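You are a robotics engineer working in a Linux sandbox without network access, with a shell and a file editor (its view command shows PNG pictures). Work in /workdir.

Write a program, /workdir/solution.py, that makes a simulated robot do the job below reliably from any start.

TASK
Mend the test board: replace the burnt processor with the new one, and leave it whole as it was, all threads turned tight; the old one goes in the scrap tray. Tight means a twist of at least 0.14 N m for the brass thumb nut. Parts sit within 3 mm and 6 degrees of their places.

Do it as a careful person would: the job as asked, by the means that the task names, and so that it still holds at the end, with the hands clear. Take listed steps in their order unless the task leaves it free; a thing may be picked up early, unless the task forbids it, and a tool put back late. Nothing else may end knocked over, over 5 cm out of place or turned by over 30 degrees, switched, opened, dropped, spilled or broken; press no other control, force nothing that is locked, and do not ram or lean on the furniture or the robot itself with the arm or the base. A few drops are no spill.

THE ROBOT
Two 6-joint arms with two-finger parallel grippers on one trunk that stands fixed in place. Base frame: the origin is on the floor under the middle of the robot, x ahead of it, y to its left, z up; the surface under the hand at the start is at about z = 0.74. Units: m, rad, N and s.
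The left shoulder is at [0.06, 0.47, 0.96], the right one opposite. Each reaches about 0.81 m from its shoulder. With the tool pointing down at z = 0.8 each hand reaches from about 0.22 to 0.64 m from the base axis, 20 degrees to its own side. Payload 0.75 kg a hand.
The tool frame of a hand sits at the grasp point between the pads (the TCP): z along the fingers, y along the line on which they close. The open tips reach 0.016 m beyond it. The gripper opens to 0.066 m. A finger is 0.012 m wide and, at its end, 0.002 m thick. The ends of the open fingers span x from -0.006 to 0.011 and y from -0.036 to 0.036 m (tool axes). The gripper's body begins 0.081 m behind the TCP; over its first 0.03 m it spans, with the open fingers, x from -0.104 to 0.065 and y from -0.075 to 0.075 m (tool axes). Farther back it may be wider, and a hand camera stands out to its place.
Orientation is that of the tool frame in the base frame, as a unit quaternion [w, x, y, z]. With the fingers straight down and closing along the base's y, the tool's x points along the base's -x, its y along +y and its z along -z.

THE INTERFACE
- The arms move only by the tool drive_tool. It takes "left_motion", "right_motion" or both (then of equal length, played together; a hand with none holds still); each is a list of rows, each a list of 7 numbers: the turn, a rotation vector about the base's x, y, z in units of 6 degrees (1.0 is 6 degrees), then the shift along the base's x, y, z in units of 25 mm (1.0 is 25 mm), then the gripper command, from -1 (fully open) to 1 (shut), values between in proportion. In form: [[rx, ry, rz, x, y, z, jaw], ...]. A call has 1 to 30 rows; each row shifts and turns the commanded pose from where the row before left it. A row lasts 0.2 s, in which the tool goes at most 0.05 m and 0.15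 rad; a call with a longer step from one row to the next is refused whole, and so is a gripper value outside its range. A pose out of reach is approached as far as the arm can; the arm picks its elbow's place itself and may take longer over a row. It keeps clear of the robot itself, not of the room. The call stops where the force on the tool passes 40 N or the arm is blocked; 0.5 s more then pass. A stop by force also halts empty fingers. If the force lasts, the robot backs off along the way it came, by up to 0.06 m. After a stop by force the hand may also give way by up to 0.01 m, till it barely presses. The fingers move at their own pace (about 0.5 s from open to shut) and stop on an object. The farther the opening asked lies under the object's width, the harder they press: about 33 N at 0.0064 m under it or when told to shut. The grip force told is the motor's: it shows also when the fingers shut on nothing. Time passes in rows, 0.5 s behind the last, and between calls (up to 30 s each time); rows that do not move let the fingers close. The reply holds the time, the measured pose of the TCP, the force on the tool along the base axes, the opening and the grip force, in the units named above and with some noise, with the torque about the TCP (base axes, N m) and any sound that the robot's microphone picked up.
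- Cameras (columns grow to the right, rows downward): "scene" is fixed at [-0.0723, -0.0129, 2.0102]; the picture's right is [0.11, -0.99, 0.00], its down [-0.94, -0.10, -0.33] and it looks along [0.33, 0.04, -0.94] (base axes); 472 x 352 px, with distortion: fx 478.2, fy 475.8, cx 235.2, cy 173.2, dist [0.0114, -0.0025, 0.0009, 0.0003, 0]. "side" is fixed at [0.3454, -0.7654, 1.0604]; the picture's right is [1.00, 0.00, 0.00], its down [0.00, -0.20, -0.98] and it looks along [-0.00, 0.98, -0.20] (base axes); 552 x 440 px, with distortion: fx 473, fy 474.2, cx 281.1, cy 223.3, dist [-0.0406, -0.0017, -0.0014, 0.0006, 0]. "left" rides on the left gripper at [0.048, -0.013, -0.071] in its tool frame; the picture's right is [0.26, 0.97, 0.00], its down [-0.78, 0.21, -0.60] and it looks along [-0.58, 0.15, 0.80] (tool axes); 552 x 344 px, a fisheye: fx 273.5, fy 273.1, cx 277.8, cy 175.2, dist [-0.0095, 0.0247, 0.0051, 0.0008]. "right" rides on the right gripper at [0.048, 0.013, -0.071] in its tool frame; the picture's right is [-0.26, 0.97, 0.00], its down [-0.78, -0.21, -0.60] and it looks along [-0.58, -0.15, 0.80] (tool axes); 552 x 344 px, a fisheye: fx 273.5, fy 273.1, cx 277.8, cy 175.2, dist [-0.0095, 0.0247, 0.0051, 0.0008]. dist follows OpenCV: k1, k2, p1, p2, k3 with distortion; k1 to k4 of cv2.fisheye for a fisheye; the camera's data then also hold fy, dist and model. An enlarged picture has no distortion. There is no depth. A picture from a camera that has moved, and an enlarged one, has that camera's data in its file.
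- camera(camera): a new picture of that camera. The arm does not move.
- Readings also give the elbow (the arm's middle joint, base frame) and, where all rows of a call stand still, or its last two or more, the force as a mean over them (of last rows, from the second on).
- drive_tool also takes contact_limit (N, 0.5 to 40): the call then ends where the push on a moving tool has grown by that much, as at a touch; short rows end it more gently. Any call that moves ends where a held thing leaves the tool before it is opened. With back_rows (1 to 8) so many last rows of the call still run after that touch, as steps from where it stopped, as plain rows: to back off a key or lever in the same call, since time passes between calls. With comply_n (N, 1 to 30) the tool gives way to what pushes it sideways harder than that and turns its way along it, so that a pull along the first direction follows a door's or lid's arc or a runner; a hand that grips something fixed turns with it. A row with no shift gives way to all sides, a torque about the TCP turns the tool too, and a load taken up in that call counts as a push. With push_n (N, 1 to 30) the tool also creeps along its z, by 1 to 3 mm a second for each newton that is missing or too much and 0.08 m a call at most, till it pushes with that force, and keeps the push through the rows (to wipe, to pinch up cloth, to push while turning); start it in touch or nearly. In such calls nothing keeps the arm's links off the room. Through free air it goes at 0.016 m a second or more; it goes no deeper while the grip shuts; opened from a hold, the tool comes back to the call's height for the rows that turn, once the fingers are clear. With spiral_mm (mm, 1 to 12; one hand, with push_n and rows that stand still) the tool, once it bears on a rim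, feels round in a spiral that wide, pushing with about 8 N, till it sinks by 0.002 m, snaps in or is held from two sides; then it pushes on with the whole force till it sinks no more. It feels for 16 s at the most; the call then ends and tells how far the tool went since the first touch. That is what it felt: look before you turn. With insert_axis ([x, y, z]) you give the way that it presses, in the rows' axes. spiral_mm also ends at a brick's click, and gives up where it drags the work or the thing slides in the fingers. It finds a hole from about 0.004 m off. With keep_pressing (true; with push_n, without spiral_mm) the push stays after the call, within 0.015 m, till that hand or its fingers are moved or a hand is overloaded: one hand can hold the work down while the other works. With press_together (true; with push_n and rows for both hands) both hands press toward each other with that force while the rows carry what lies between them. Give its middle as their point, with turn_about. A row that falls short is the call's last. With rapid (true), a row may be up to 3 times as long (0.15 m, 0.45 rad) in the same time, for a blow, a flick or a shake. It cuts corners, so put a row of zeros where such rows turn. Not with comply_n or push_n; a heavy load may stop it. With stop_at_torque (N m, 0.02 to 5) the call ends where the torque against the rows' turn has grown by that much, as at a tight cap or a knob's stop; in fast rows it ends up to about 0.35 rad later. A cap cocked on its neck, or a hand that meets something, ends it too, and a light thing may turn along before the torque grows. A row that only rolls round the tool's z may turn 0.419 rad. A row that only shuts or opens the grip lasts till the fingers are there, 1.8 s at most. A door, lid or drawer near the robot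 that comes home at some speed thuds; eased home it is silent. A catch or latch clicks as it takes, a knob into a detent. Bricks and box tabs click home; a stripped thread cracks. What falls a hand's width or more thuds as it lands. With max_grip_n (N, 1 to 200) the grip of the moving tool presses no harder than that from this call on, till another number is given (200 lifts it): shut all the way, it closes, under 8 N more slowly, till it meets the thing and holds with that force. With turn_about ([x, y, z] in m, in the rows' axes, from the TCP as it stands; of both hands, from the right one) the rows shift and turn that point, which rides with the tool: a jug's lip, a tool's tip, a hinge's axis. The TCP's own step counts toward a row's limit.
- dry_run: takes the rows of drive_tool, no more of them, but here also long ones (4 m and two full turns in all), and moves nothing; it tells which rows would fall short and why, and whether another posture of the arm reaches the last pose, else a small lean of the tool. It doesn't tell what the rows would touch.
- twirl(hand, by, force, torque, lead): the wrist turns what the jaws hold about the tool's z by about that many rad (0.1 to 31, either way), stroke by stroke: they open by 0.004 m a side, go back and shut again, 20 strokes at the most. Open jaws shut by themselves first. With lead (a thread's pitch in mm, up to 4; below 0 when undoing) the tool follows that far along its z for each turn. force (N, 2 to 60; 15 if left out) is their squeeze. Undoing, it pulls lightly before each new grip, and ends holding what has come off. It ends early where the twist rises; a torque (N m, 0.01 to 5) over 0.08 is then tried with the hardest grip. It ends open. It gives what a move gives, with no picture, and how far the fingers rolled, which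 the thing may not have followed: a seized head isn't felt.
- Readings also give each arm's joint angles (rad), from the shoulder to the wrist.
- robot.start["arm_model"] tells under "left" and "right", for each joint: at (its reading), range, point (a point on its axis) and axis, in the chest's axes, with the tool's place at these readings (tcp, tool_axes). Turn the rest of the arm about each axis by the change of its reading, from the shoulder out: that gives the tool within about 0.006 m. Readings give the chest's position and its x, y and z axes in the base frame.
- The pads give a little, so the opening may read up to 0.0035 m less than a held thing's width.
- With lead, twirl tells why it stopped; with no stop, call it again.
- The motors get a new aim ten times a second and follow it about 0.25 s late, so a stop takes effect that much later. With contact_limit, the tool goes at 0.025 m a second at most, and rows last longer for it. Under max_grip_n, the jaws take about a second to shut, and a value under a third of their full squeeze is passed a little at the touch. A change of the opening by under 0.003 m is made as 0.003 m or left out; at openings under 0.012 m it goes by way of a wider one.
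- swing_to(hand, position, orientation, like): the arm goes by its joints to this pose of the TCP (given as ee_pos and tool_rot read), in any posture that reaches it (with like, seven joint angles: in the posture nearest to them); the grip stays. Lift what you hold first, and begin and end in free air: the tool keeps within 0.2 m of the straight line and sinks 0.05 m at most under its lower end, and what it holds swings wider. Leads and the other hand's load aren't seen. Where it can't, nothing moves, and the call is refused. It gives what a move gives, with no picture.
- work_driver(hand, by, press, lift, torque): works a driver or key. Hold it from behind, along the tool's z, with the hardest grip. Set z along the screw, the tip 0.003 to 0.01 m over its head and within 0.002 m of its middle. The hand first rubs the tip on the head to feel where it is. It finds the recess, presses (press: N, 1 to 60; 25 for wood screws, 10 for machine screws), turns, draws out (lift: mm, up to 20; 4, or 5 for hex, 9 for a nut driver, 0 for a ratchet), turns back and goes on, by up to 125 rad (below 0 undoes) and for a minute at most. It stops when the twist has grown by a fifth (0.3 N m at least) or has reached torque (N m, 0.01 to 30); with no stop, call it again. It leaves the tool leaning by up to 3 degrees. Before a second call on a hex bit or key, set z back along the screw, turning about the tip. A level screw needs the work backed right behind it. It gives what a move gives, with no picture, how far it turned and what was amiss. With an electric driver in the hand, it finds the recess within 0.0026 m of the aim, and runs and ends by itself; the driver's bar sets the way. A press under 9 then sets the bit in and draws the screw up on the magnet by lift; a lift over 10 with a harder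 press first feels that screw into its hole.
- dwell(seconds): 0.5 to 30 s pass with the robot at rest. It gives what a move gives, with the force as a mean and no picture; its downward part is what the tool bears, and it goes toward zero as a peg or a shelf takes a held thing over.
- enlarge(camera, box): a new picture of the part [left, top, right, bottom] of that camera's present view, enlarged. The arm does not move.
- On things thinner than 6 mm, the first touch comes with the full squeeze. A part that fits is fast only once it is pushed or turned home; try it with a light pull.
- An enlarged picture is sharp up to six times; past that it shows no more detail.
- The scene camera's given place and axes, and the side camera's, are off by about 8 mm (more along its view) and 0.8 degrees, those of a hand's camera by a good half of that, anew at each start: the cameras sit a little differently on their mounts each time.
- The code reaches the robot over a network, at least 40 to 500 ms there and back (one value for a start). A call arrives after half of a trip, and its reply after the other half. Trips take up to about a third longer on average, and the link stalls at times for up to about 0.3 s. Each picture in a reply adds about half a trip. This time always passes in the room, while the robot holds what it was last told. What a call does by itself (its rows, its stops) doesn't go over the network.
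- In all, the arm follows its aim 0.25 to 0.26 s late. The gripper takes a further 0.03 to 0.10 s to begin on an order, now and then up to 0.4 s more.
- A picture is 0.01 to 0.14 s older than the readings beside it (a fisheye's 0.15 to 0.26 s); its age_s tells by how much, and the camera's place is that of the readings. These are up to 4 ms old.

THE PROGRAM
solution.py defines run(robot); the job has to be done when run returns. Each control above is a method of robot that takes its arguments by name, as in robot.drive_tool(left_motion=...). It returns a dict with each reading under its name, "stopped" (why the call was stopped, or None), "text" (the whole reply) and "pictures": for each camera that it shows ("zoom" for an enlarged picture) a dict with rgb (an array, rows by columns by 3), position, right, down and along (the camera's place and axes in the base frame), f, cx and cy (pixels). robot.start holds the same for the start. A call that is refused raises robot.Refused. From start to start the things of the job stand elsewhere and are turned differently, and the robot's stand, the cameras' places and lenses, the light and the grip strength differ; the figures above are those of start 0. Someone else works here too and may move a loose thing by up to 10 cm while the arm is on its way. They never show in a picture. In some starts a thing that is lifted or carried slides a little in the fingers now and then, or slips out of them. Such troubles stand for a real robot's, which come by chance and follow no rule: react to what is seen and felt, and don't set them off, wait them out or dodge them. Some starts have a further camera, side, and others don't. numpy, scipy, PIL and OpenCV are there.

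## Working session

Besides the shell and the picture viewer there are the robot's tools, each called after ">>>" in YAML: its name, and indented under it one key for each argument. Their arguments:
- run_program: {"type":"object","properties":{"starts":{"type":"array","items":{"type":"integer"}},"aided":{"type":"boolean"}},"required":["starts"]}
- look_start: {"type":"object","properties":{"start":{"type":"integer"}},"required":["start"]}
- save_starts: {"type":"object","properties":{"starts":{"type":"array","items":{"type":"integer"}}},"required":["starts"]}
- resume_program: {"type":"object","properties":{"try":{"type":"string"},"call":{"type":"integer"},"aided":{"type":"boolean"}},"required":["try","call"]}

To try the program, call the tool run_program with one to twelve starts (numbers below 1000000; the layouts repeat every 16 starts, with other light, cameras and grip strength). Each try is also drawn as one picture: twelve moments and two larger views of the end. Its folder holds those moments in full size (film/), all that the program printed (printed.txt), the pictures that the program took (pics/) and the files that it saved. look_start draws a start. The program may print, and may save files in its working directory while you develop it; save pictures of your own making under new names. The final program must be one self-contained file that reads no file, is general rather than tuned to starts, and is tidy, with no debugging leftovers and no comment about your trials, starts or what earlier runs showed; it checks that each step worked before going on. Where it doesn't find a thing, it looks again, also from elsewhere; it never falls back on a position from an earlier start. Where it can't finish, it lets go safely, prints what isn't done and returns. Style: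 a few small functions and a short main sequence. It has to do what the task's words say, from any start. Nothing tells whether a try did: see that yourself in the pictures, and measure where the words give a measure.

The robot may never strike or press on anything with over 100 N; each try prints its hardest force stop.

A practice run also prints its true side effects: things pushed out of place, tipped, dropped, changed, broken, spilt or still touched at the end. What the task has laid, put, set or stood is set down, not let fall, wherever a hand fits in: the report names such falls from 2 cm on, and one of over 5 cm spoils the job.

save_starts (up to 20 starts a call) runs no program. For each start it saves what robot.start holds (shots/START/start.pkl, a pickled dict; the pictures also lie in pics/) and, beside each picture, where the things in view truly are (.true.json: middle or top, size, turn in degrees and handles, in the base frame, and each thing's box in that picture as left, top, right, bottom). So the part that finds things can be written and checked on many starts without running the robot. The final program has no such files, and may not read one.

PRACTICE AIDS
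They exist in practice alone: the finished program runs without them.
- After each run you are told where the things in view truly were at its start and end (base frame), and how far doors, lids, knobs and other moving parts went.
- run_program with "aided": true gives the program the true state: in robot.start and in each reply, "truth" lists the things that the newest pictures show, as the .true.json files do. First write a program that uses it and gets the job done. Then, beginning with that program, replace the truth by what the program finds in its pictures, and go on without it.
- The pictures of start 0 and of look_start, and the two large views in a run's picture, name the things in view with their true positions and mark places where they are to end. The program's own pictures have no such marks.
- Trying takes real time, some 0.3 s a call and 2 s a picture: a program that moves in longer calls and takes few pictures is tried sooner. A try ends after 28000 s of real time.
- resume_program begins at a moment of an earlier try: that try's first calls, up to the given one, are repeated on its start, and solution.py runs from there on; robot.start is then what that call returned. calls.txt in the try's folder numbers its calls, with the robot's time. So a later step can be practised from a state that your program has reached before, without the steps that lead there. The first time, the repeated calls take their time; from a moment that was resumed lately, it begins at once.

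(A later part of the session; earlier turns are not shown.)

```bash
cd /workdir && ls runs/077_start262 | head -30 && awk '$1>=120 && $1<=200' runs/077_start262/trace.txt | cut -c1-220
```

```text
calls.txt
film
film.png
log.pkl
pics
printed.txt
s1.pkl
solution.py
trace.txt
views.pkl
 120 comes_off: False l [ 0.1 59.1 67.1] y117.7 t177.0 F[ 7.8 -6.7  2.9] w20.1 g32.8
 127 fit: left nut [-0.1 59.9 41.4] y0.0 t0.2 d[-0.1 -0.1 -0.5] m0.96 of 1 T:(0,60,41 y255 t0) (0,-60,38 y0 t0)
 132 close_on: l [-0.2 60.2 64.7] y145.6 t177.1 F[-6.7  7.4  0. ] w20.2 g33.2
 132 regrip: z41.64
 134 roll: q2.89 lag -10 T-0.04 z65.3 w20.1
 136 comes_off: False l [-0.2 60.  65.3] y117.8 t176.9 F[ 15.  -14.8   3.2] w20.1 g32.8
 143 fit: left nut [-0.1 59.9 42. ] y0.0 t0.1 d[-0.1 -0.1 -0.6] m0.97 of 1 T:(0,60,41 y224 t0) (0,-60,38 y0 t0)
 150 trim: 7 calls, miss [ 0.3 -0.2 -1.4]
 151 close_on: l [-0.3 60.4 64.4] y145.4 t177.9 F[-1.9  1.6  0.2] w20.2 g33.1
 151 regrip: z42.34
 153 roll: q2.90 lag -1 T-0.03 z65.3 w20.1
 155 comes_off: False l [-0.5 60.5 65.5] y118.0 t178.2 F[-8.6  9.7 -0.3] w20.1 g32.9
 161 fit: left nut [-0.2 59.9 42.6] y-0.0 t0.1 d[-0.2 -0.1 -0.6] m0.93 of 1 T:(0,60,42 y194 t0) (0,-60,38 y0 t0)
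 167 close_on: l [-1.2 60.4 64.8] y145.8 t178.4 F[-8.2  9.6 -0.8] w20.2 g33.0
 167 regrip: z43.01
 169 roll: q2.88 lag -18 T-0.19 z66.3 w20.2
 171 comes_off: False l [ 0.4 59.5 71.8] y118.0 t178.0 F[-14.6  15.1   0.9] w20.1 g33.5
 172    !! [drive_tool] None heard=thud, thud
 173    !! [drive_tool] None heard=thud, thud, thud
 177 fit: FAIL left nut [-0.  60.  42.2] y-0.0 t0.1 d[-0.   0.  -1.7] m0.06 of 1 T:(458,361,-744 y118 t90) (0,-60,38 y0 t0)
 177    xx regrip: the left nut is not as it should be
 177 #### RECOVER the left nut is not as it should be
 184 find: scrap tray [  -4.6 -175.1    0. ] y77.6 t0.0 T:(-5,-175,0 y-13 t0)
```

```bash
cd /workdir && cat src/e_hand.py
```

```text
# ---------------------------------------------------------------- handling

HOVER = 0.86
RESTS = 0.753  # the height of the other things on the mat
PITCH = 1 * MM
SNUG, TIGHT = 0.2, 0.3  # motor torques; the joint's friction takes up to a third of them
ROLL_STIFFNESS = 7.0


class Hand(Arm):
    """An arm that takes parts and sets them down; hold is the held part's pose in the tool frame."""
    part = hold = pinch = None

    def view_of(self, part, pose, margin):
        return self.snap(self.box_round(carry(pose, cylinder(part.radius + margin, 0, part.top))))

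    def fingers(self, pose, length=0.02):
        return [carry(pose, finger(self.width, side, length)) for side in (-1, 1)]

    def collision(self, part, pose, width, load=(), margin=1.5 * MM):
        """How far the fingers and their load must be raised to clear the board and the other parts."""
        sections = [carry(pose, finger(width, side, length * MM)[4:])
                    for side in (-1, 1) for length in (0, 5, 10, 20, 40)]
        others = [solid for other in self.bench.parts if other is not part for solid in other.solids(other.pose)]
        return overlap([*sections, *load], FIXTURES + others, margin)

    def at_ease(self, part, pose):
        """Whether the gripper is clear of all but a part, and the wrist is neither straight nor at its stop."""
        points = carry(pose, gripper(part.opening))
        headroom = [points[abs(points[:, :2]).max(1) < 0.09, 2] - 0.805] + [
            points[norm((points - other.pose[:3, 3])[:, :2], axis=1) < other.radius + 0.015, 2] - TABLE - other.top
            for other in self.bench.parts if other is not part]
        joints = self.exact(pose) if (np.concatenate(headroom) > 0.008).all() else None
        return (joints is not None and joints[2] < 2.7 and joints[4] > 0.4 and abs(joints[5]) < STROKE
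                and self.clearance(pose, part.opening) > 0.012)

    def examine(self, part, pose, shift=(2, 2, 2), turn=(1, 1, 3)):
        """The part's pose, measured where it should be within so many mm and degrees."""
        return self.best_fit(part, [pose], (*shift, *turn), pose)

    def best_fit(self, part, guesses, spread, axes):
        view, best = self.view_of(part, guesses[0], 6 * MM), (None, 0)
        for guess in guesses:
            if best[1] < 0.88:
                fit = part.fit(view, guess, spread, axes, self.fingers(self.pose(), 0.06))
                best = fit if fit[1] > best[1] + 0.03 else best
        if best[1] < part.least_match:
            raise Trouble(f"the {part.name} is not as it should be")
        return best[0]

    def spot(self, part, goal):
        """Measure a part near its last place from over the goal, if need be from other sides."""
        self.opening, last = part.opening, part.ground()
        for turn in (0, 1.3, -1.3):
            self.hover(nudged(goal, turn=(0, 0, turn)))
            seen = part.sight(self.view_of(part, part.pose, 0.025), grid(part.ground(), part.radius + 0.03, 0.4 * MM))
            if seen:
                part.pose = min(seen, key=lambda pose: apart(pose, part.pose))
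                middle = part.pose @ frame((0, 0, part.middle))
                ray = (self.pose() @ self.mount - middle)[:3, 3]
                guesses = [raised(middle, up * MM, ray) @ frame(turn=tilt) @ frame((0, 0, -part.middle))
                           for up in (0, 14, -14, 28, 42) for tilt in part.tilts]
                with suppress(Trouble):
                    part.pose = level(self.best_fit(part, guesses, (5, 5, 9, part.sway, part.sway, 4), middle))
                    return part.decoys.clear()
        part.decoys.append(last)
        raise Trouble(f"the {part.name} is not at its last place")

    def rise(self):
        if self.pose()[2, 3] < HOVER - 0.01:
            self.move(at_height(self.pose(), HOVER), 0.015)

    def hover(self, goal, height=HOVER):
        self.rise()
        self.travel(at_height(goal, height))
        self.locate()

    def rolled(self, goal, angle):
        """The goal within reach, with the last joint at this angle."""
        return self.pose(np.r_[self.exact(self.reaching(goal, 9 * MM))[:5], angle])

    def surround(self, part, grasp, way=UP):
        """Bring the open fingers round a part; grasp() gives the tool's pose for the part's latest one."""
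        if abs(self.solve(grasp())[5] - self.joints[5]) > 0.5:
            self.hover(grasp())
        above = carry(part.pose, part.body)[:, 2].max() - np.min(self.fingers(grasp()), (0, 1))[2] + 7 * MM
        self.travel(at_height(grasp(), max(grasp()[2, 3] + above + 0.015, 0.825), way))
        self.move(raised(grasp(), above, way), 0.008)
        self.locate()
        part.pose = level(self.examine(part, part.pose))
        self.trim(raised(grasp(), above, way))
        self.lower(grasp(), part.sink, part, way)

    def lower(self, goal, beyond, part, way=UP):
        self.sink(raised(goal, -beyond, way), way)
        if (self.pose() - goal)[:3, 3] @ way * np.sign(way[2]) > part.leeway:
            raise Trouble(f"something is in the way at the {part.name}")

    def close_on(self, part):
        self.relax(1.0)
        self.grip(0.0)
        self.pinch = self.width
        if abs(self.width - part.width) > 2.5 * MM:
            raise Trouble(f"the fingers missed the {part.name}")

    def strain(self, grasp):
        """How badly a pose of the tool suits: rolled far, out of reach, one finger low, near platform or bench."""
        lean = self.lean_for(grasp)
        if lean == np.inf:
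            return 1000
        grasp = self.leaning(grasp, lean)
        body = carry(grasp, gripper(OPEN)[gripper(OPEN)[:, 2] < -0.05])
        return (self.exact(grasp)[5] ** 2 + lean / DEG / 2 + 25 * abs(grasp[2, 1])
                + 3 * max(8 - self.clearance(grasp, OPEN) / MM, 0) + max(0.8 - body[:, 2].min(), 0) / MM / 2)

    def pick(self, part, target, grips=None):
        """Take a part, in the grip that has room, suits the arm here and at the target, and has failed least."""
        def cost(option):
            choice, grip = option
            return (self.strain(part.pose @ grip) + self.strain(target @ grip) + 12 * part.handicap(choice)
                    + 3 * max(self.collision(part, part.pose @ grip, part.opening) / MM, 0))

        grasp = part.pose @ min(enumerate(grips or part.grips), key=cost)[1]
        self.spot(part, downward(*grasp[:3, 3], yaw_of(grasp)))
        if isinstance(part, Nut) and on_stud(part.pose):
            raise Trouble(f"the {part.name} is on a stud")
        choice, grip = min(enumerate(grips or part.grips), key=cost)
        part.misses[choice] += 1
        self.surround(part, lambda: self.reaching(part.pose @ grip), (part.pose @ grip)[:3, 2])
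        self.close_on(part)
        part.misses.clear()
        self.part, self.hold = part, inv(self.pose()) @ part.pose
        across = carry(self.hold, part.body)[:, 1]
        self.hold[1, 3] -= (across.min() + across.max()) / 2

    def resting(self, pose, height):
        """The tool's pose that holds the part over this pose, with the lowest of part and fingers at this height."""
        goal = self.reaching(at_height(pose, height) @ inv(self.hold), self.hold[2, 3])
        return raised(goal, height - self.lowest(goal))

    def lowest(self, pose):
        return np.concatenate([carry(pose @ self.hold, self.part.body), *self.fingers(pose)])[:, 2].min()

    def holds(self):
        if self.part:
            self.part.pose = self.pose() @ self.hold
            if abs(self.width - self.pinch) > 3.5 * MM:
                self.part = None
        return self.part is not None

    def check_hold(self):
        """Make sure that the part is still held, and measure how it lies in the fingers."""
        part = self.part
        if not self.holds():
            raise Trouble(f"the {part.name} slipped from the fingers")
        slides = [nudged(part.pose, self.pose()[:3, 0] * sideways * MM - (0, 0, down * MM))
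                  for down in (0, 3, 6, 9, 12) for sideways in (0, -4, 4)]
        part.pose = self.best_fit(part, slides, (3, 1, 3, 1, 4, 1), self.pose() @ frame((0, 0, 0.012)))
        self.hold = inv(self.pose()) @ part.pose

    def passing(self, pose):
        """The tool's height at which the held part passes over what lies below a pose."""
        wanting = self.collision(self.part, pose, self.width, self.part.solids(pose @ self.hold), 10 * MM)
        return pose[2, 3] + max(wanting, RESTS - self.lowest(pose)) + self.part.headroom

    def lift(self):
        """Raise the held part; one that is stuck counts as not held."""
        goal, part, self.part = at_height(self.pose(), self.passing(self.pose())), self.part, None
        self.move(goal, 0.006)
        self.part = part

    def convey(self, goal):
        """Take the held part to over the goal, no higher than the things on the way ask for."""
        poses = self.line(goal, 0.012)
        ramps = 0.008 * abs(np.arange(len(poses)) - np.arange(len(poses))[:, None])
        heights = ([self.passing(pose) for pose in poses] - ramps).max(1)
        self.play([self.solve(at_height(pose, height)) for pose, height in zip(poses, heights)])
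        self.settle()

    def carry_to(self, target):
        self.lift()
        self.check_hold()
        for place in self.part.route(target):
            self.convey(self.resting(place, BAR_TOP))
        self.locate()
        self.check_hold()

    def line_up(self, target, height):
        """Hold the part exactly over the target, at this height."""
        self.move(self.resting(target, height), 0.006)
        self.locate()
        self.check_hold()
        self.trim(self.resting(target, height))

    def set_down(self, target, height):
        self.lower(self.resting(target, height), 6 * MM, self.part)
        self.part.pose = level(self.pose() @ self.hold)
        self.let_go()

    def park(self, target, height=TABLE):
        self.carry_to(target)
        self.move(self.resting(target, height + 8 * MM), 0.008)
        self.check_hold()
        self.set_down(target, height)

    def let_go(self):
        self.relax()
        self.grip(min(self.opening or self.width + 0.014, OPEN))
        self.part = None
        self.move(raised(self.pose(), 0.02, self.pose()[:3, 2]), 0.005)

    def comes_off(self, nut):
        """Pull lightly; tells whether the gripped nut comes along."""
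        before, aim = self.pose(), self.aim
        self.move(raised(before, 4.5 * MM))
        if self.pose()[2, 3] > before[2, 3] + 2.2 * MM:
            self.part, self.hold = nut, inv(before) @ nut.pose
        else:
            self.drive([aim])
        return self.part is not None

    def reach_for(self, nut, stud, angle):
        """Bring the open fingers round a nut on its stud, with the last joint at this angle."""
        def grasp():
            return self.rolled(at_height(stud, nut.pose[2, 3]) @ nut.grip(0), angle)

        self.spot(nut, grasp())
        self.surround(nut, grasp)
        nut.pose = at_height(stud, nut.pose[2, 3])

    def regrip(self, nut, angle):
        """Let go of a nut on its stud, roll back to this angle, measure its height and take it again."""
        self.relax()
        self.grip(31 * MM)
        self.roll(angle)
        self.swing(self.aim)
        self.locate()
        nut.pose = raised(nut.pose, 0.4 * (self.examine(nut, nut.pose, (0.2, 0.2, 4), (0.5, 0.5, 1)) - nut.pose)[2, 3])
        self.trim(self.rolled(nut.pose @ nut.grip(0), angle), 0.8 * MM, 2.5 * MM)
        self.close_on(nut)

    def turn(self, nut, angle):
        nut.pose = raised(nut.pose, PITCH * (angle - self.joints[5]) / 2 / np.pi)
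        self.roll(angle, 0.17)

    def unscrew(self, nut):
        for _ in range(14):
            self.regrip(nut, -STROKE)
            self.turn(nut, STROKE)
            if self.comes_off(nut):
                return
        raise Trouble(f"the {nut.name} does not come off")

    def start_thread(self, stud):
        """Press the held nut on its stud and turn until it has caught."""
        nut = self.part
        self.roll(STROKE)
        self.swing(self.aim)
        place = upright(*stud[:3, 3], yaw_of(self.pose() @ self.hold))
        self.line_up(place, STUD_TOP + 10 * MM)
        self.lower(self.resting(place, STUD_TOP), 6 * MM, nut)
        self.part, nut.pose = None, at_height(stud, STUD_TOP - PITCH)
        self.roll(-STROKE, 0.2)
        if self.comes_off(nut):
            raise Trouble(f"the {nut.name} does not catch its thread")

    def twist(self):
        """The clockwise torque on a nut, from the reading and from how far the last joint trails."""
        return (self.reply[self.side + "_torque"][2] + ROLL_STIFFNESS * (self.joints[5] - self.aim[5])) / 2

    def screw_down(self, nut, floor=0.0):
        """Turn a nut down to this height, or until it is tight or the fingers keep slipping round it."""
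        snug = 0
        for _ in range(16):
            self.regrip(nut, STROKE)
            for angle in np.linspace(STROKE, -STROKE, 19 if nut.pose[2, 3] < BAR_TOP + 2 * MM else 5)[1:]:
                self.turn(nut, angle)
                snug = snug + 1 if self.twist() > SNUG else 0
                if nut.pose[2, 3] < floor or snug >= (3 if self.twist() > TIGHT else 10):
                    return self.let_go()
                if snug and snug % 2 == 0 or self.width < self.pinch - 0.6 * MM:
                    break
        raise Trouble(f"the {nut.name} does not get tight")


def level(pose):
    """The pose without its tilt, if that is too small to be real."""
    return upright(*pose[:3, 3], yaw_of(pose)) if tilt_of(pose) < 4 * DEG else pose
```

```bash
cd /workdir && sed -n 1,200p runs/077_start262/trace.txt | awk '$1<=120' | cut -c1-200; sed -n 160,180p runs/077_start262/calls.txt | cut -c1-260
```

```text
   0 ==== step 0
  11 find: new processor [-147.9 -198.8    0. ] y-14.3 t0.0 T:(-151,-196,13 y-14 t0)
  14 find: scrap tray [  -4.6 -175.2    0. ] y77.7 t0.0 T:(-5,-175,0 y-13 t0)
  33 calibrate: left [ 0.4  0.3  0.1 -2.6  2.3 -0.5] [-8.   8.1  0.2  0.1  0.  -0. ]
  36 set_aside: finned block [-160.    40.5    0. ] y-0.0 t0.0
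  36 ==== step 1
  37 find: scrap tray [  -4.6 -175.1    0. ] y77.6 t0.0 T:(-5,-175,0 y-13 t0)
  38 find: left nut [ 1.2 60.7 38. ] y-0.0 t0.0 T:(0,60,38 y0 t0) (0,-60,38 y0 t0)
  44 fit: left nut [ 0.3 60.2 37.9] y0.1 t0.2 d[-0.7  0.2 -0.1] m0.99 of 1 T:(0,60,38 y0 t0) (0,-60,38 y0 t0)
  47 set_aside: left nut [-59.5 150.    0. ] y-0.0 t0.0
  53 fit: left nut [-0.2 59.8 37.9] y0.3 t0.4 d[ 0.5 -0.3 -0. ] m0.88 of 1 T:(0,60,38 y0 t0) (0,-60,38 y0 t0)
  59 fit: left nut [-0.1 59.7 38.3] y0.3 t0.2 d[ 0.1 -0.   0.4] m0.89 of 1 T:(0,60,38 y0 t0) (0,-60,38 y0 t0)
  67 sink: -1.7,2.3,9.7 -1.4,2.1,9.3 -0.5,0.9,8.1 -1.5,1.8,5.2 0.1,0.0,3.8 -0.3,0.5,1.7 -0.5,0.4,-0.8 F1.9
  67 lower: l [-1.4 60.2 61. ] y145.4 t177.5 F[-12.1  12.6   1.9] w33.8 g0.0 off [-0.5  0.4 -0.8]
  74 fit: left nut [-0.1 59.9 38.3] y-0.1 t0.1 d[-0.1 -0.1  0.1] m0.96 of 1 T:(0,60,38 y0 t0) (0,-60,38 y0 t0)
  78 close_on: l [-2.4 61.3 60.3] y145.4 t178.0 F[-6.1  4.3 -0.1] w20.4 g33.1
  78 regrip: z38.31
  80 roll: q2.89 lag -8 T-0.01 z61.5 w20.1
  82 comes_off: False l [-1.1 61.8 61.4] y117.7 t177.9 F[ 10.4 -11.3   3.4] w20.1 g33.3
  88 fit: left nut [-0.1 59.9 39.2] y0.0 t0.2 d[-0.1 -0.1 -0. ] m0.96 of 1 T:(0,60,39 y-20 t0) (0,-60,38 y0 t0)
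  89 close_on: l [ 0.1 60.  64.7] y145.8 t177.5 F[ 10.4 -11.1   6.6] w20.1 g32.3
  89 regrip: z39.24
  91 roll: q2.89 lag -11 T-0.06 z64.8 w20.1
  93 comes_off: False l [-0.3 60.  64.7] y117.5 t177.2 F[ 12.3 -13.3   7.1] w20.1 g32.8
 100 fit: left nut [-0.1 59.8 40. ] y-0.0 t0.2 d[-0.1 -0.2 -0.1] m0.95 of 1 T:(0,60,39 y-46 t0) (0,-60,38 y0 t0)
 101 close_on: l [-1.  60.5 65.9] y145.6 t177.4 F[ 3.9 -4.4  0.5] w20.2 g32.6
 101 regrip: z40.11
 103 roll: q2.89 lag -12 T-0.03 z66.3 w20.1
 105 comes_off: False l [-1.1 60.9 67.2] y117.6 t177.9 F[ 7.2 -8.3  3.6] w20.1 g33.1
 112 fit: left nut [-0.1 59.8 40.7] y-0.0 t0.3 d[-0.1 -0.2 -0.3] m0.94 of 1 T:(0,60,40 y-76 t0) (0,-60,38 y0 t0)
 116 close_on: l [ 1.1 59.1 66.2] y145.3 t176.7 F[ 9.6 -9.3  5.6] w20.2 g32.7
 116 regrip: z40.91
 118 roll: q2.89 lag -9 T-0.07 z66.0 w20.1
 120 comes_off: False l [ 0.1 59.1 67.1] y117.7 t177.0 F[ 7.8 -6.7  2.9] w20.1 g32.8
160 226.9 s camera
161 227.5 s enlarge
162 228.6 s drive_tool
163 229.7 s drive_tool
164 230.8 s drive_tool
165 231.7 s drive_tool
166 232.7 s drive_tool
167 233.8 s drive_tool
168 240.6 s drive_tool
169 242.3 s drive_tool
170 243.3 s drive_tool
171 244.2 s drive_tool
172 245.3 s drive_tool
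173 249.5 s drive_tool
174 250.4 s swing_to
175 251.6 s dwell
176 251.8 s camera
177 252.5 s enlarge
178 253.6 s drive_tool
179 255.3 s drive_tool
180 256.3 s swing_to
```

```bash
cd /workdir && cat src/c_arm.py
```

```text
# ---------------------------------------------------------------- the arms

JOINTS = [0, 1, 3, 4, 5, 6]
STRAIGHT_ELBOW = 0.196
STEADY_ELBOW = 0.65  # stretched farther than this, the arm follows its command badly


class Arm:
    """One arm: its joints' readings, their errors, and moves that allow for friction."""

    def __init__(self, robot, side, bench):
        self.robot, self.side, self.bench = robot, side, bench
        self.sign = 1 if side == "left" else -1
        model, chest = robot.start["arm_model"][side], np.array(robot.start["chest position"])
        self.mirror = np.array([self.sign, 1, 1, self.sign, 1, self.sign])
        self.zero = np.array(model["at"])[JOINTS] * self.mirror
        self.points = np.array(model["point"])[JOINTS] + chest
        self.axes = np.array([a / norm(a) for a in np.array(model["axis"])[JOINTS]]) * self.mirror[:, None]
        self.limits = np.array(model["range"])[JOINTS] + np.outer([5, 1, 5, 5, 5, 6], (0.01, -0.01))
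        self.limits[2, 0] = STEADY_ELBOW
        self.home = frame_of_axes(model["tcp"] + chest, model["tool_axes"])
        self.lens = View(robot.start["pictures"][side])
        self.mount = inv(self.home) @ self.lens.pose
        self.gain = 1.0
        self.rest = self.out_of_sight(np.array(robot.start["pictures"]["scene"]["position"]))
        self.error = np.zeros(15)
        self.doubt = np.diag(np.r_[np.array([1.2, 1.2, 1.5, 2.5, 2.5, 4]) * DEG, np.array([20, 20, 4]) * MM,
                                   np.array([1.5, 1, 0.01]) * MM, np.array([0.5, 0.5, 0.01]) * DEG] ** 2)
        self.aim = None
        self.bias = np.zeros((2, 6))
        self.opening = OPEN
        self.read(robot.start)
        self.last_seen = self.joints
        self.ready = False

    def read(self, reply):
        self.reply = reply
        self.width = reply[self.side + "_grip_width"]
        turn = Rotation.from_quat(np.roll(reply[self.side + "_tool_rot"], -1)).as_rotvec()
        self.joints = self.descend_on(frame(reply[self.side + "_ee_pos"], turn),
                                      np.array(reply[self.side + "_joint angles"])[JOINTS] * self.mirror)[0]

    def chain(self, joints):
        """The tool's pose in the base frame, and how it turns and shifts with each joint."""
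        pose, axes, points = np.eye(4), [], []
        for axis, point, angle in zip(self.axes, self.points, joints - self.zero):
            axes.append(pose[:3, :3] @ axis)
            points.append(carry(pose, point))
            link = frame(turn=axis * angle)
            link[:3, 3] = point - link[:3, :3] @ point
            pose = pose @ link
        pose = pose @ self.home
        return pose, np.c_[axes, np.cross(axes, pose[:3, 3] - points)].T

    def pose(self, joints=None, error=None):
        """Where the tool truly is, in the board's frame."""
        joints = self.joints if joints is None else joints
        error = self.error if error is None else error
        flange = self.bench.base @ self.chain(joints + error[:6])[0]
        return nudged(flange, error[6:9]) @ frame(error[9:12], error[12:])

    def descend_on(self, goal, joints):
        """Joint angles that bring the chain to a pose in the base frame, and the miss that is left."""
        for _ in range(25):
            pose, jacobian = self.chain(joints)
            miss = gap(goal, pose)
            if norm(miss) < 2e-6:
                break
            step = np.linalg.solve(jacobian.T @ jacobian + 1e-5 * np.eye(6), jacobian.T @ miss)
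            joints = joints + step / max(1, abs(step[:5]).max() / 0.4)
            joints[2] = max(joints[2], STRAIGHT_ELBOW + 0.05)
        return joints, norm(miss)

    def exact(self, goal):
        """The readings at which the tool truly has this pose, or None if it is out of reach."""
        goal = inv(self.bench.base) @ nudged(goal @ inv(frame(self.error[9:12], self.error[12:])), -self.error[6:9])
        offset = goal[:2, 3] - self.points[0, :2]
        joints, miss = self.descend_on(goal, np.array([-np.arctan2(offset[1], offset[0]), 0.5, 1.4, 0, 1.3, 0]))
        joints -= self.error[:6]
        joints[5] = np.clip(wrapped(joints[5]), *self.limits[5])
        inside = (joints >= self.limits[:, 0]).all() and (joints <= self.limits[:, 1]).all()
        return joints if inside and miss < 1e-4 else None

    def distance(self, places):
        return norm((places - carry(self.bench.base, self.points[0]))[..., :2], axis=-1)

    def outward(self, pose):
        away = pose[:3, 3] - carry(self.bench.base, self.points[0])
        return away * (1, 1, 0) / norm(away[:2])

    def leaning(self, goal, lean, depth=TIP):
        """The goal, leaning outward about the point that lies so deep beyond the TCP."""
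        pivot = frame((0, 0, depth))
        return nudged(goal @ pivot, turn=np.cross(self.outward(goal), (0, 0, lean))) @ inv(pivot)

    def lean_for(self, goal, depth=TIP):
        """The least lean with which the goal is within reach."""
        def reaches(lean):
            return self.exact(self.leaning(goal, lean, depth)) is not None

        least, most = 0.0, next(filter(reaches, np.radians([0, 1, 4, 10, 20, 30, 40])), np.inf)
        while 0.05 * DEG < most - least < np.inf:
            lean = (least + most) / 2
            least, most = (least, lean) if reaches(lean) else (lean, most)
        return most

    def reaching(self, goal, depth=TIP):
        lean = self.lean_for(goal, depth)
        if lean == np.inf:
            raise Trouble(f"the {self.side} arm does not reach its goal")
        return self.leaning(goal, lean, depth)

    def clearance(self, pose, width):
        """How far the gripper stays from the arm's column and the platform on which it stands."""
        points = carry(self.chain(self.exact(pose))[0], gripper(width))
        above = np.maximum(points[:, 0] - PLATFORM_FRONT, points[:, 2] - PLATFORM_TOP)
        return np.minimum(above, norm((points - self.points[0])[:, :2], axis=1) - COLUMN).min()

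    def solve(self, goal):
        return self.exact(self.reaching(goal))

    def lead(self, joints, way=0):
        """The command at which the joints come to rest at these angles, when they arrive going this way."""
        reach = norm(self.chain(joints)[0][:2, 3] - self.points[0, :2])
        back, forth = self.bias + 1e-3 * np.array([[-2.2, -72 * reach, -13, -2.2, -3.8, -3],
                                                   [2.2, -8 * reach, 0, 2.2, 3.8, 3]])
        return joints + (back + forth) / 2 + way * (forth - back) / 2

    def swing(self, aim):
        """Go by the joints; unlike the rows, this names the command outright."""
        pose = self.chain(aim)[0]
        self.read(self.robot.swing_to(hand=self.side, position=pose[:3, 3].tolist(),
                                      orientation=np.roll(Rotation.from_matrix(pose[:3, :3]).as_quat(), 1).tolist(),
                                      like=np.insert(aim * self.mirror, 2, 0).tolist()))
        self.aim = self.joints if self.reply["stopped"] else aim

    def settle(self):
        """Aim anew at where the arm is."""
        self.swing(self.lead(self.joints))

    def drive(self, aims):
        """Send joint commands as rows."""
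        jaw = float(np.clip(1 - 2 * self.opening / OPEN, -1, 1))
        poses = [self.chain(aim)[0] for aim in (self.aim, *aims)]
        steps = [gap(after, before) / np.repeat([6 * DEG, 0.025], 3) for before, after in zip(poses, poses[1:])]
        rows = []
        for step, before, after in zip(steps, (self.aim, *aims), aims):
            count = int(max(norm(step[:3]) / (1.4 if (after - before)[:5].any() else 3.8), norm(step[3:]) / 1.9)) + 1
            rows += [[*(step / count).tolist(), jaw]] * count
        for first in range(0, len(rows), 30):
            self.read(self.robot.drive_tool(**{self.side + "_motion": rows[first:first + 30]}))
            stopped = self.reply["stopped"]
            if stopped:
                self.aim = self.joints
                self.settle()
                raise Trouble(stopped)
        self.aim = aims[-1]

    def play(self, path):
        """Drive through joint waypoints, each joint aimed past its point by what its friction holds back."""
        at, way, aims = self.joints, np.zeros(6), []
        for joints in path:
            moving = abs(joints - at) > 0.0006
            way, at = np.where(moving, np.sign(joints - at), way), np.where(moving, joints, at)
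            aims.append(self.lead(joints, way))
        self.drive(aims)

    def line(self, goal, stride):
        """Poses along a straight line from here to the goal."""
        start, end = self.pose(), self.solve(goal)
        shift = goal[:3, 3] - start[:3, 3]
        count = int(max(norm(shift) / stride, abs(end - self.joints).max() / min(5 * stride, 0.1)) + 1)
        poses = []
        for share in np.arange(count) / count:
            poses.append(self.pose(self.joints + share * (end - self.joints)))
            poses[-1][:3, 3] = start[:3, 3] + share * shift
        return poses + [goal]

    def move(self, goal, stride=0.02):
        self.play([self.solve(pose) for pose in self.line(goal, stride)[1:]])

    def travel(self, goal, stride=0.03):
        """A long move; its rows let the command drift, so it is named anew at the end."""
        self.move(goal, stride)
        self.settle()

    def grip(self, opening):
        self.opening = opening
        self.drive([self.aim])

    def roll(self, angle, step=0.35):
        """Turn the last joint alone to this angle."""
        count = int(abs(angle - self.aim[5]) / step) + 1
        self.drive(np.linspace(self.aim, np.r_[self.aim[:5], angle], count + 1)[1:])

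    def relax(self, share=0.3):
        """Bring the command of the three big joints back within their friction, so they neither press nor creep."""
        low, high = (self.lead(self.joints, way * np.array([1, share, 0.8, 0, 0, 0])) for way in (-1, 1))
        aim = np.r_[np.clip(self.aim, low, high)[:3], self.aim[3:]]
        if abs(aim - self.aim).max() > 0.003:
            self.drive([aim])

    def trim(self, goal, across=0.6 * MM, up=2 * MM):
        """Take up what friction has left of a move, by the elbow and the wrist alone unless that tilts the tool."""
        end = self.solve(goal)
        goal = self.pose(end)
        self.relax()
        for _ in range(12):
            miss = gap(goal, self.pose())
            step = self.steering(miss, abs(miss[5]) > up)
            if norm(gap(goal, self.pose(self.joints + step))[:3]) > 1.3 * DEG:
                change = end - self.joints
                self.play([end])
                self.bias += 0.4 * np.clip(end - self.joints, -0.008, 0.008) * [change < -0.002, change > 0.002]
                self.relax()
            elif norm(miss[3:5]) < across and abs(miss[5]) <= up:
                return
            else:
                self.drive([self.aim + 0.8 * step])
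            if abs(self.aim - self.joints)[3:5].max() > 0.045:
                raise Trouble(f"the {self.side} hand is held back")

    def steering(self, miss, with_height=False):
        """The turns of the wrist's joints that take up a miss sideways, and of the elbow for the height."""
        first, last = (2, 6) if with_height else (3, 5)
        jacobian = self.chain(self.joints)[1][2:last, first:]
        return np.r_[np.zeros(first), np.linalg.solve(jacobian, (miss * (0, 0, 0.5, 1, 1, 1))[2:last])]

    def sink(self, goal, way=UP, press=3 * MM):
        """Go down along a line toward a pose in short steps, until it is reached or the hand bears on something."""
        plan, steer, lags = self.joints, np.zeros(6), [0.0, 0.0]
        while self.pose()[2, 3] > goal[2, 3] + MM:
            lag, height = lags[-1] - np.median(lags), self.pose()[2, 3]
            if lag > 3 * press or lag > press and self.reply[self.side + "_force"][2] > 5:
                return
            step = np.linalg.solve(self.chain(plan)[1], np.r_[0, 0, 0, -2 * MM * way / way[2]])
            plan = plan + step
            self.drive([self.lead(plan, np.sign(np.round(step / 0.0006))) + steer])
            lags.append(self.pose()[2, 3] - self.pose(plan)[2, 3])
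            if self.pose()[2, 3] < height - MM:
                steer += 0.7 * self.steering(gap(at_height(goal, self.pose()[2, 3], way), self.pose()))
            else:
                steer[3:] -= step[3:]

    def snap(self, box=None):
        """A picture from the hand, whole or enlarged, placed by the arm's present error."""
        if box is None:
            view = View(self.robot.camera(camera=self.side)["pictures"][self.side], self.gain)
        else:
            view = View(self.robot.enlarge(camera=self.side, box=box)["pictures"]["zoom"], self.gain)
        view.pose = self.pose() @ self.mount
        return view

    def box_round(self, points):
        self.lens.pose = self.pose() @ self.mount
        return self.lens.box_round(points)

    def locate(self):
        """Correct the arm's error by the board's print; tells whether the print was seen."""
        self.read(self.robot.dwell(seconds=0.5))
        box = self.box_round(carry(upright(0, 0, PCB), cuboid(0.19, 0.19, 0, 0)))
        view = self.snap(box if max(box[2] - box[0], box[3] - box[1]) < 260 else None)
        travel = np.minimum(abs(self.joints - self.last_seen), 1.0)
        drift = 0.001 + 0.006 * travel[:5].max() + 0.005 * travel
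        self.doubt += np.diag(np.r_[drift, [0.2 * MM] * 3, np.zeros(6)] ** 2)
        self.last_seen = self.joints
        weight, start = np.linalg.cholesky(inv(self.doubt)).T, self.error
        pixel = view.focus[0] / self.lens.focus[0]

        def misses(error):
            offsets = view.project(pairs[0], self.pose(error=error) @ self.mount) - pairs[1]
            return np.r_[softened(offsets.ravel() / pixel, 0.5) / 0.6, weight @ (error - start)]

        for reach in (150 if self.doubt[6, 6] > 2e-4 else 30, 8, 3):
            pairs = match_print(view, self.bench.known, reach)
            if pairs is None:
                self.error = start
                return False
            fit = least_squares(misses, self.error, x_scale=0.01)
            self.error = fit.x
            view.pose = self.pose() @ self.mount
        self.doubt = inv(fit.jac.T @ fit.jac)
        return True

    def find_fingers(self):
        """Learn how the camera sits on the hand from the fingertips' outline at two openings."""
        shots = []
        for opening in (0.02, 0.055):
            self.grip(opening)
            view = self.snap([150, 40, 400, 240])
            shots += [(view, finger(self.width, side)) for side in (-1, 1)]
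        scores = [-blurred(view.rgb.max(-1), 1.0) for view, _ in shots]

        def mounted(x):
            return frame(guess + x[:3], x[3:]) @ self.mount

        for guess in sorted(product((0, -8 * MM, 8 * MM), repeat=3), key=norm):
            x, match = fit_outlines(scores, lambda x: [view.project(corners, mounted(x)) for view, corners in shots],
                                    np.r_[[5 * MM] * 3, [0.15 * DEG] * 3], (45, 30, 20, 12, 6, 3, 2))
            if match > 0.48:
                self.mount = mounted(x)
                return True
        return False

    def out_of_sight(self, camera):
        """A pose in the base frame at which the arm does not hide the bench from the fixed camera."""
        sight = WORKPLACE - camera

        def aside(pose):
            rays = carry(pose, np.outer(np.linspace(0, -0.25, 6), UP)) - camera
            return min(np.min(norm(np.cross(rays, sight), axis=1) / norm(rays, axis=1)), 0.44)

        return max((upright(*self.points[0, :2], 0, bearing * DEG * self.sign) @ downward(0.245, 0, 1.02)
                    for bearing in (12, -80, 50)), key=aside)

    def resting_place(self):
        return self.bench.base @ self.rest

    def calibrate(self):
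        """Tie the camera to the fingers, and the joints' readings to the board."""
        shoulder = carry(self.bench.base, self.points[0])[:2]
        facing = np.arctan2(-shoulder[1], -shoulder[0])

        def look_from(distance, height, turn):
            x, y = shoulder * max(distance / norm(shoulder), 1 - 0.56 / norm(shoulder))
            self.travel(downward(x, y, height, facing + turn))
            return True

        if not any(look_from(distance, 0.88, 0) and self.find_fingers() for distance in (0.22, 0.17, 0.27)):
            raise Trouble(f"the {self.side} camera does not see its fingers")
        self.opening = OPEN
        if not any([look_from(0.035, 0.91, turn) and self.locate() for turn in (0, -1.5, 1.5)]):
            raise Trouble(f"the {self.side} camera does not see the board")
        self.gain = self.gain * self.snap().balance()
        self.ready = True
```

```bash
cd /workdir && cat src/z_dev.py | head -150; cat tools/devlib.py | head -60
```

```text
# ======== DEV ONLY
import pickle, time, traceback, functools
np.set_printoptions(precision=1, suppress=True, linewidth=200)
LOG = []; TR = open('trace.txt', 'w'); VIEWS = []; R = [None]
def tr(*a): print(f'{R[0].n:4d}', *a, file=TR, flush=True)
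class Spy:
    def __init__(s, robot):
        s._r = robot; s.start = robot.start; s.Refused = robot.Refused; s.n = 0; s.truth = {}; R[0] = s; s.note(robot.start)
    def note(s, r):
        for i, t in enumerate(r.get('truth') or []):
            if 'centre' in t: s.truth.setdefault(t['name'], []); s.truth[t['name']] = [u for u in r['truth'] if u['name'] == t['name']]
    def __getattr__(s, name):
        def call(**kw):
            r = getattr(s._r, name)(**kw); s.n += 1; s.note(r)
            extra = [f'{k}={v}' for k, v in r.items() if k not in ('text', 'truth', 'pictures', 'time', 'taken', 'stopped') and not k.startswith(('left_', 'right_', 'chest', 'left joints', 'right joints')) and 'times' not in k and not k.startswith(('stops so', 'stopped in'))]
            if r.get('stopped') or extra: tr(f'   !! [{name}] {str(r.get("stopped"))[:90]}', *extra)
            LOG.append((s.n, name, kw, {k: v for k, v in r.items() if k != 'pictures'}))
            return r
        return call
def pp(p): return f'{(p[:3,3]-(0,0,TABLE))/MM} y{yaw_of(p)/DEG:.1f} t{tilt_of(p)/DEG:.1f}'
def true_of(name):
    T = R[0].truth; key = {'left nut': 'brass thumb nut', 'right nut': 'brass thumb nut', 'finned block': 'finned aluminium block', 'clamp bar': 'black clamp bar'}.get(name, name)
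    if key not in T or not ORIGIN: return ''
    return ' T:' + ' '.join(f"({(t['centre'][0]-ORIGIN[0])/MM:.0f},{(t['centre'][1]-ORIGIN[1])/MM:.0f},{(t['foot_top_z'][0]-TABLE)/MM:.0f} y{t['yaw']+90:.0f} t{t['tilt']})" for t in T[key])
ORIGIN = []
def wrap(cls, name, after):
    f = getattr(cls, name)
    @functools.wraps(f)
    def g(self, *a, **k):
        try: r = f(self, *a, **k)
        except Trouble as t: tr(f'   xx {name}: {t}'); raise
        txt = after(self, r, *a, **k)
        if txt: tr(f'{name}:', txt)
        return r
    setattr(cls, name, g)
def st(h): return f'{h.side[0]} {pp(h.pose())} F{np.array(h.reply[h.side + "_force"])} w{h.width/MM:.1f} g{h.reply[h.side + "_grasp_force"]}'
def _fit(s, r, view, pose, *a):
    VIEWS.append(dict(n=R[0].n, name=s.name, view={**view.__dict__, 'rgb': view.rgb.clip(0, 255).astype(np.uint8)}, guess=pose, args=a, pose=r[0], match=r[1]))
wrap(Part, 'fit', _fit)
def _best(s, r, part, guesses, *a):
    L = [e for e in VIEWS if e['n'] == R[0].n]; e = [e for e in L if e['pose'] is r][0]
    VIEWS[-len(L):] = [dict(e, guess=guesses[0])]
    return f"{part.name} {pp(r)} d{gap(r, guesses[0])[3:]/MM} m{e['match']:.2f} of {len(L)}" + true_of(part.name)
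_best_fit = Hand.best_fit
def best_fit(s, part, guesses, *a):
    try: r = _best_fit(s, part, guesses, *a)
    except Trouble: tr('fit: FAIL', _best(s, max((e for e in VIEWS if e['n'] == R[0].n), key=lambda e: e['match'])['pose'], part, guesses)); raise
    tr('fit:', _best(s, r, part, guesses)); return r
Hand.best_fit = best_fit
wrap(Arm, 'locate', lambda s, r: None if r else 'FAILED')
_trim = Arm.trim
def trim(s, goal, *a):
    n = R[0].n; g = s.pose(s.solve(goal)); _trim(s, goal, *a)
    if R[0].n - n > 6: tr(f'trim: {R[0].n - n} calls, miss {gap(s.pose(), g)[3:]/MM}')
Arm.trim = trim
wrap(Arm, 'calibrate', lambda s, r: f'{s.side} {s.error[:6]/DEG} {s.error[6:12]/MM}')
wrap(Arm, 'roll', lambda s, r, *a, **k: f'q{s.joints[5]:.2f} lag {(s.joints[5]-s.aim[5])*1000:.0f} T{s.reply[s.side + "_torque"][2]} z{(s.pose()[2,3]-TABLE)/MM:.1f} w{s.width/MM:.1f}' if s.opening == 0 else None)
wrap(Hand, 'lower', lambda s, r, goal, *a: st(s) + f' off {gap(s.pose(), goal)[3:]/MM}')
wrap(Arm, 'drive', lambda s, r, *a, **k: SINK and SINK.append((s.pose()[:3, 3] - at_height(SINK[0], s.pose()[2, 3], WAY[0])[:3, 3] * (1, 1, 0) - SINK[0][:3, 3] * (0, 0, 1)) / MM)); WAY = [UP]
SINK = []; _sink = Arm.sink
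def sink(s, goal, *a):
    WAY[0] = a[0] if a else UP; SINK[:] = [goal]; _sink(s, goal, *a); tr('sink:', *[f'{p[0]:.1f},{p[1]:.1f},{p[2]:.1f}' for p in SINK[1:]], f'F{s.reply[s.side + "_force"][2]}'); SINK[:] = []
Arm.sink = sink
wrap(Hand, 'close_on', lambda s, r, *a: st(s))
wrap(Hand, 'comes_off', lambda s, r, n: f'{r} ' + st(s))
wrap(Hand, 'check_hold', lambda s, r: f'{s.hold[:3,3]/MM} tilt {s.hold[:2,2]/DEG}')
wrap(Bar, 'slide', lambda s, r, v, p: f'{r/MM:.1f} at {pp(p)}' + true_of('clamp bar'))
wrap(Job, 'find', lambda s, r, p, *a: f'{p.name} {pp(p.pose)}' + true_of(p.name))
wrap(Job, 'set_aside', lambda s, r, p, *a: f'{p.name} {pp(r)}')
wrap(Job, 'turning_place', lambda s, r, *a: f'{r[0].side} {pp(r[1])}')
wrap(Hand, 'regrip', lambda s, r, n, a: f'z{(n.pose[2,3]-TABLE)/MM:.2f}')
def save_state(job, k):
    import copy
    def strip(o): return {k: v for k, v in o.__dict__.items() if k != 'robot'}
    class P(pickle.Pickler):
        def persistent_id(s, o): return 'robot' if o is R[0] else None
        def reducer_override(s, o):
            if type(o).__name__ in CLASSES: return (dict, ((('__c', type(o).__name__),),), None, None, iter(o.__dict__.items()))
            return NotImplemented
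    P(open(f's{k}.pkl', 'wb')).dump(dict(job=job, origin=list(ORIGIN), n=R[0].n))
CLASSES = ('Job', 'Hand', 'Bench', 'View', 'Nut', 'Block', 'Chip', 'Tray', 'Bar')
def load_state(path):
    class U(pickle.Unpickler):
        def persistent_load(s, i): return R[0]
    d = U(open(path, 'rb')).load(); made = {}
    def build(o):
        if isinstance(o, list): return [build(v) for v in o]
        if isinstance(o, dict) and '__c' in o:
            if id(o) not in made:
                c = globals()[o['__c']]; made[id(o)] = x = c.__new__(c); x.__dict__.update({k: build(v) for k, v in o.items() if k != '__c'})
            return made[id(o)]
        return o
    ORIGIN[:] = d['origin']; R[0].n = d['n']; job = build(d['job']); fresh = Job.__new__(Job); job.robot = R[0]
    for h in job.hands:
        if not hasattr(h, 'mirror'): h.mirror = m = np.array([h.sign, 1, 1, h.sign, 1, h.sign]); h.zero = h.zero * m; h.axes = h.axes * m[:, None]; h.joints = h.joints * m; h.aim = h.aim * m; h.last_seen = h.last_seen * m; h.error[:6] *= m
    job.bench.parts = [*job.nuts, job.block, job.burnt, job.fresh, job.tray]
    for p in job.bench.parts: p.misses = Counter(); p.decoys = []
    if not hasattr(job, 'bar'): job.bar = Bar('clamp bar', SEAT @ SLOT); job.spare = None
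    return job
def side_look(bench, p, half=0.05, start=0):
    v = View(pickle.load(open('/workdir/shots/%d/start.pkl' % start, 'rb'))['pictures']['side']); v.pose = bench.base @ v.pose
    R[0].enlarge(camera='side', box=v.box_round(np.array(p) + cuboid(2*half, 0, -half*.8, half*.8)))
import builtins
def print(*a, **k):
    if a[0] == 'Trouble:':
        tr('#### RECOVER', str(a[1])[:100])
        if not isinstance(a[1], Trouble): tr(traceback.format_exc()); builtins.print('BUG', repr(a[1])[:100])
    else: builtins.print(*a, **k)
real_run = run
def run(robot):
    robot = Spy(robot)
    if 'finned aluminium block' in robot.truth and robot.start['time'] < 1: ORIGIN[:] = robot.truth['finned aluminium block'][0]['centre']
    try: experiment(robot)
    except Exception as e: tr(traceback.format_exc()); print('FAILED', repr(e)[:200])
    finally: pickle.dump(LOG, open('log.pkl', 'wb')); pickle.dump(VIEWS, open('views.pkl', 'wb'))
import glob,pickle,json,os
_src=''.join(open(f).read() for f in sorted(glob.glob('/workdir/src/[a-y]_*.py')))
exec(compile(_src,'/tmp/_all.py','exec')); open('/tmp/_all.py','w').write(_src)
np.set_printoptions(precision=2,suppress=True,linewidth=200)
def show(ims,cols=3,out='/tmp/m.png',scale=1):
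    ims=[np.clip(i,0,255).astype(np.uint8) for i in ims]; ims=[np.dstack([i]*3) if i.ndim==2 else i for i in ims]
    if scale!=1: ims=[cv2.resize(i,None,fx=scale,fy=scale,interpolation=cv2.INTER_AREA) for i in ims]
    h=max(i.shape[0] for i in ims); w=max(i.shape[1] for i in ims); rows=-(-len(ims)//cols)
    W=np.zeros((h*rows,w*min(cols,len(ims)),3),np.uint8)
    for k,i in enumerate(ims): W[k//cols*h:k//cols*h+i.shape[0],k%cols*w:k%cols*w+i.shape[1]]=i
    cv2.imwrite(out,W[...,::-1])
from PIL import Image
def pic(path):
    j=json.load(open(path.replace('.png','.json'))); j['rgb']=np.array(Image.open(path).convert('RGB')); return j
def state(path):
    d=pickle.load(open(path,'rb')); bench=Bench.__new__(Bench); bench.__dict__.update(d['bench']); arms={}
    for s in ('left','right'):
        a=Arm.__new__(Arm); a.__dict__.update(d[s]); a.bench=bench; arms[s]=a
    return bench,arms,d
def pnp(view,known,start):
    view.pose=start
    for reach in (40,8,3):
        pairs=match_print(view,known,reach)
        if pairs is None: return None
        P=view.pose
        f=least_squares(lambda x: softened((view.project(pairs[0],nudged(P,x[3:],x[:3]))-pairs[1]).ravel(),.5),np.zeros(6),x_scale=.01)
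        view.pose=nudged(P,f.x[3:],f.x[:3])
    return view.pose,len(pairs[0]),np.sqrt((f.fun**2).mean())
def mkview(d):
    v=View.__new__(View); v.__dict__.update(d); v.rgb=v.rgb.astype(np.float32); return v
def data(pat,tag):
    out=[]
    for f in sorted(glob.glob(f'/workdir/runs/{pat}/data.pkl')):
        d=pickle.load(open(f,'rb'))
        for e in d['D']:
            if e['tag']==tag: e['view']=mkview(e['view']); e['run']=f.split('/')[-2]; e['start_truth']=d['truth']; out.append(e)
    return out
class _Rob: pass
def load_job(path):
    class U(pickle.Unpickler):
        def persistent_load(s, i): return None
    d = U(open(path, 'rb')).load(); made = {}
    def build(o):
        if isinstance(o, list): return [build(v) for v in o]
        if isinstance(o, dict) and '__c' in o:
            if id(o) not in made:
                c = globals()[o['__c']]; made[id(o)] = x = c.__new__(c); x.__dict__.update({k: build(v) for k, v in o.items() if k != '__c'})
            return made[id(o)]
        return o
    job = build(d["job"]); job.bench.parts = [*job.nuts, job.block, job.burnt, job.fresh, job.tray]
    for p in job.bench.parts: p.misses = Counter(); p.decoys = []
    return job
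def scene_view(job, path):
    v = View(pic(path)); v.pose = job.bench.shift @ v.pose; return v
class Done(BaseException): pass
class Replay:
    """Returns a run's logged replies in order."""
    class Refused(Exception): pass
    def __init__(s, run, n, until=1e9):
        s.log = pickle.load(open(f'/workdir/runs/{run}/log.pkl', 'rb')); s.until = until
```

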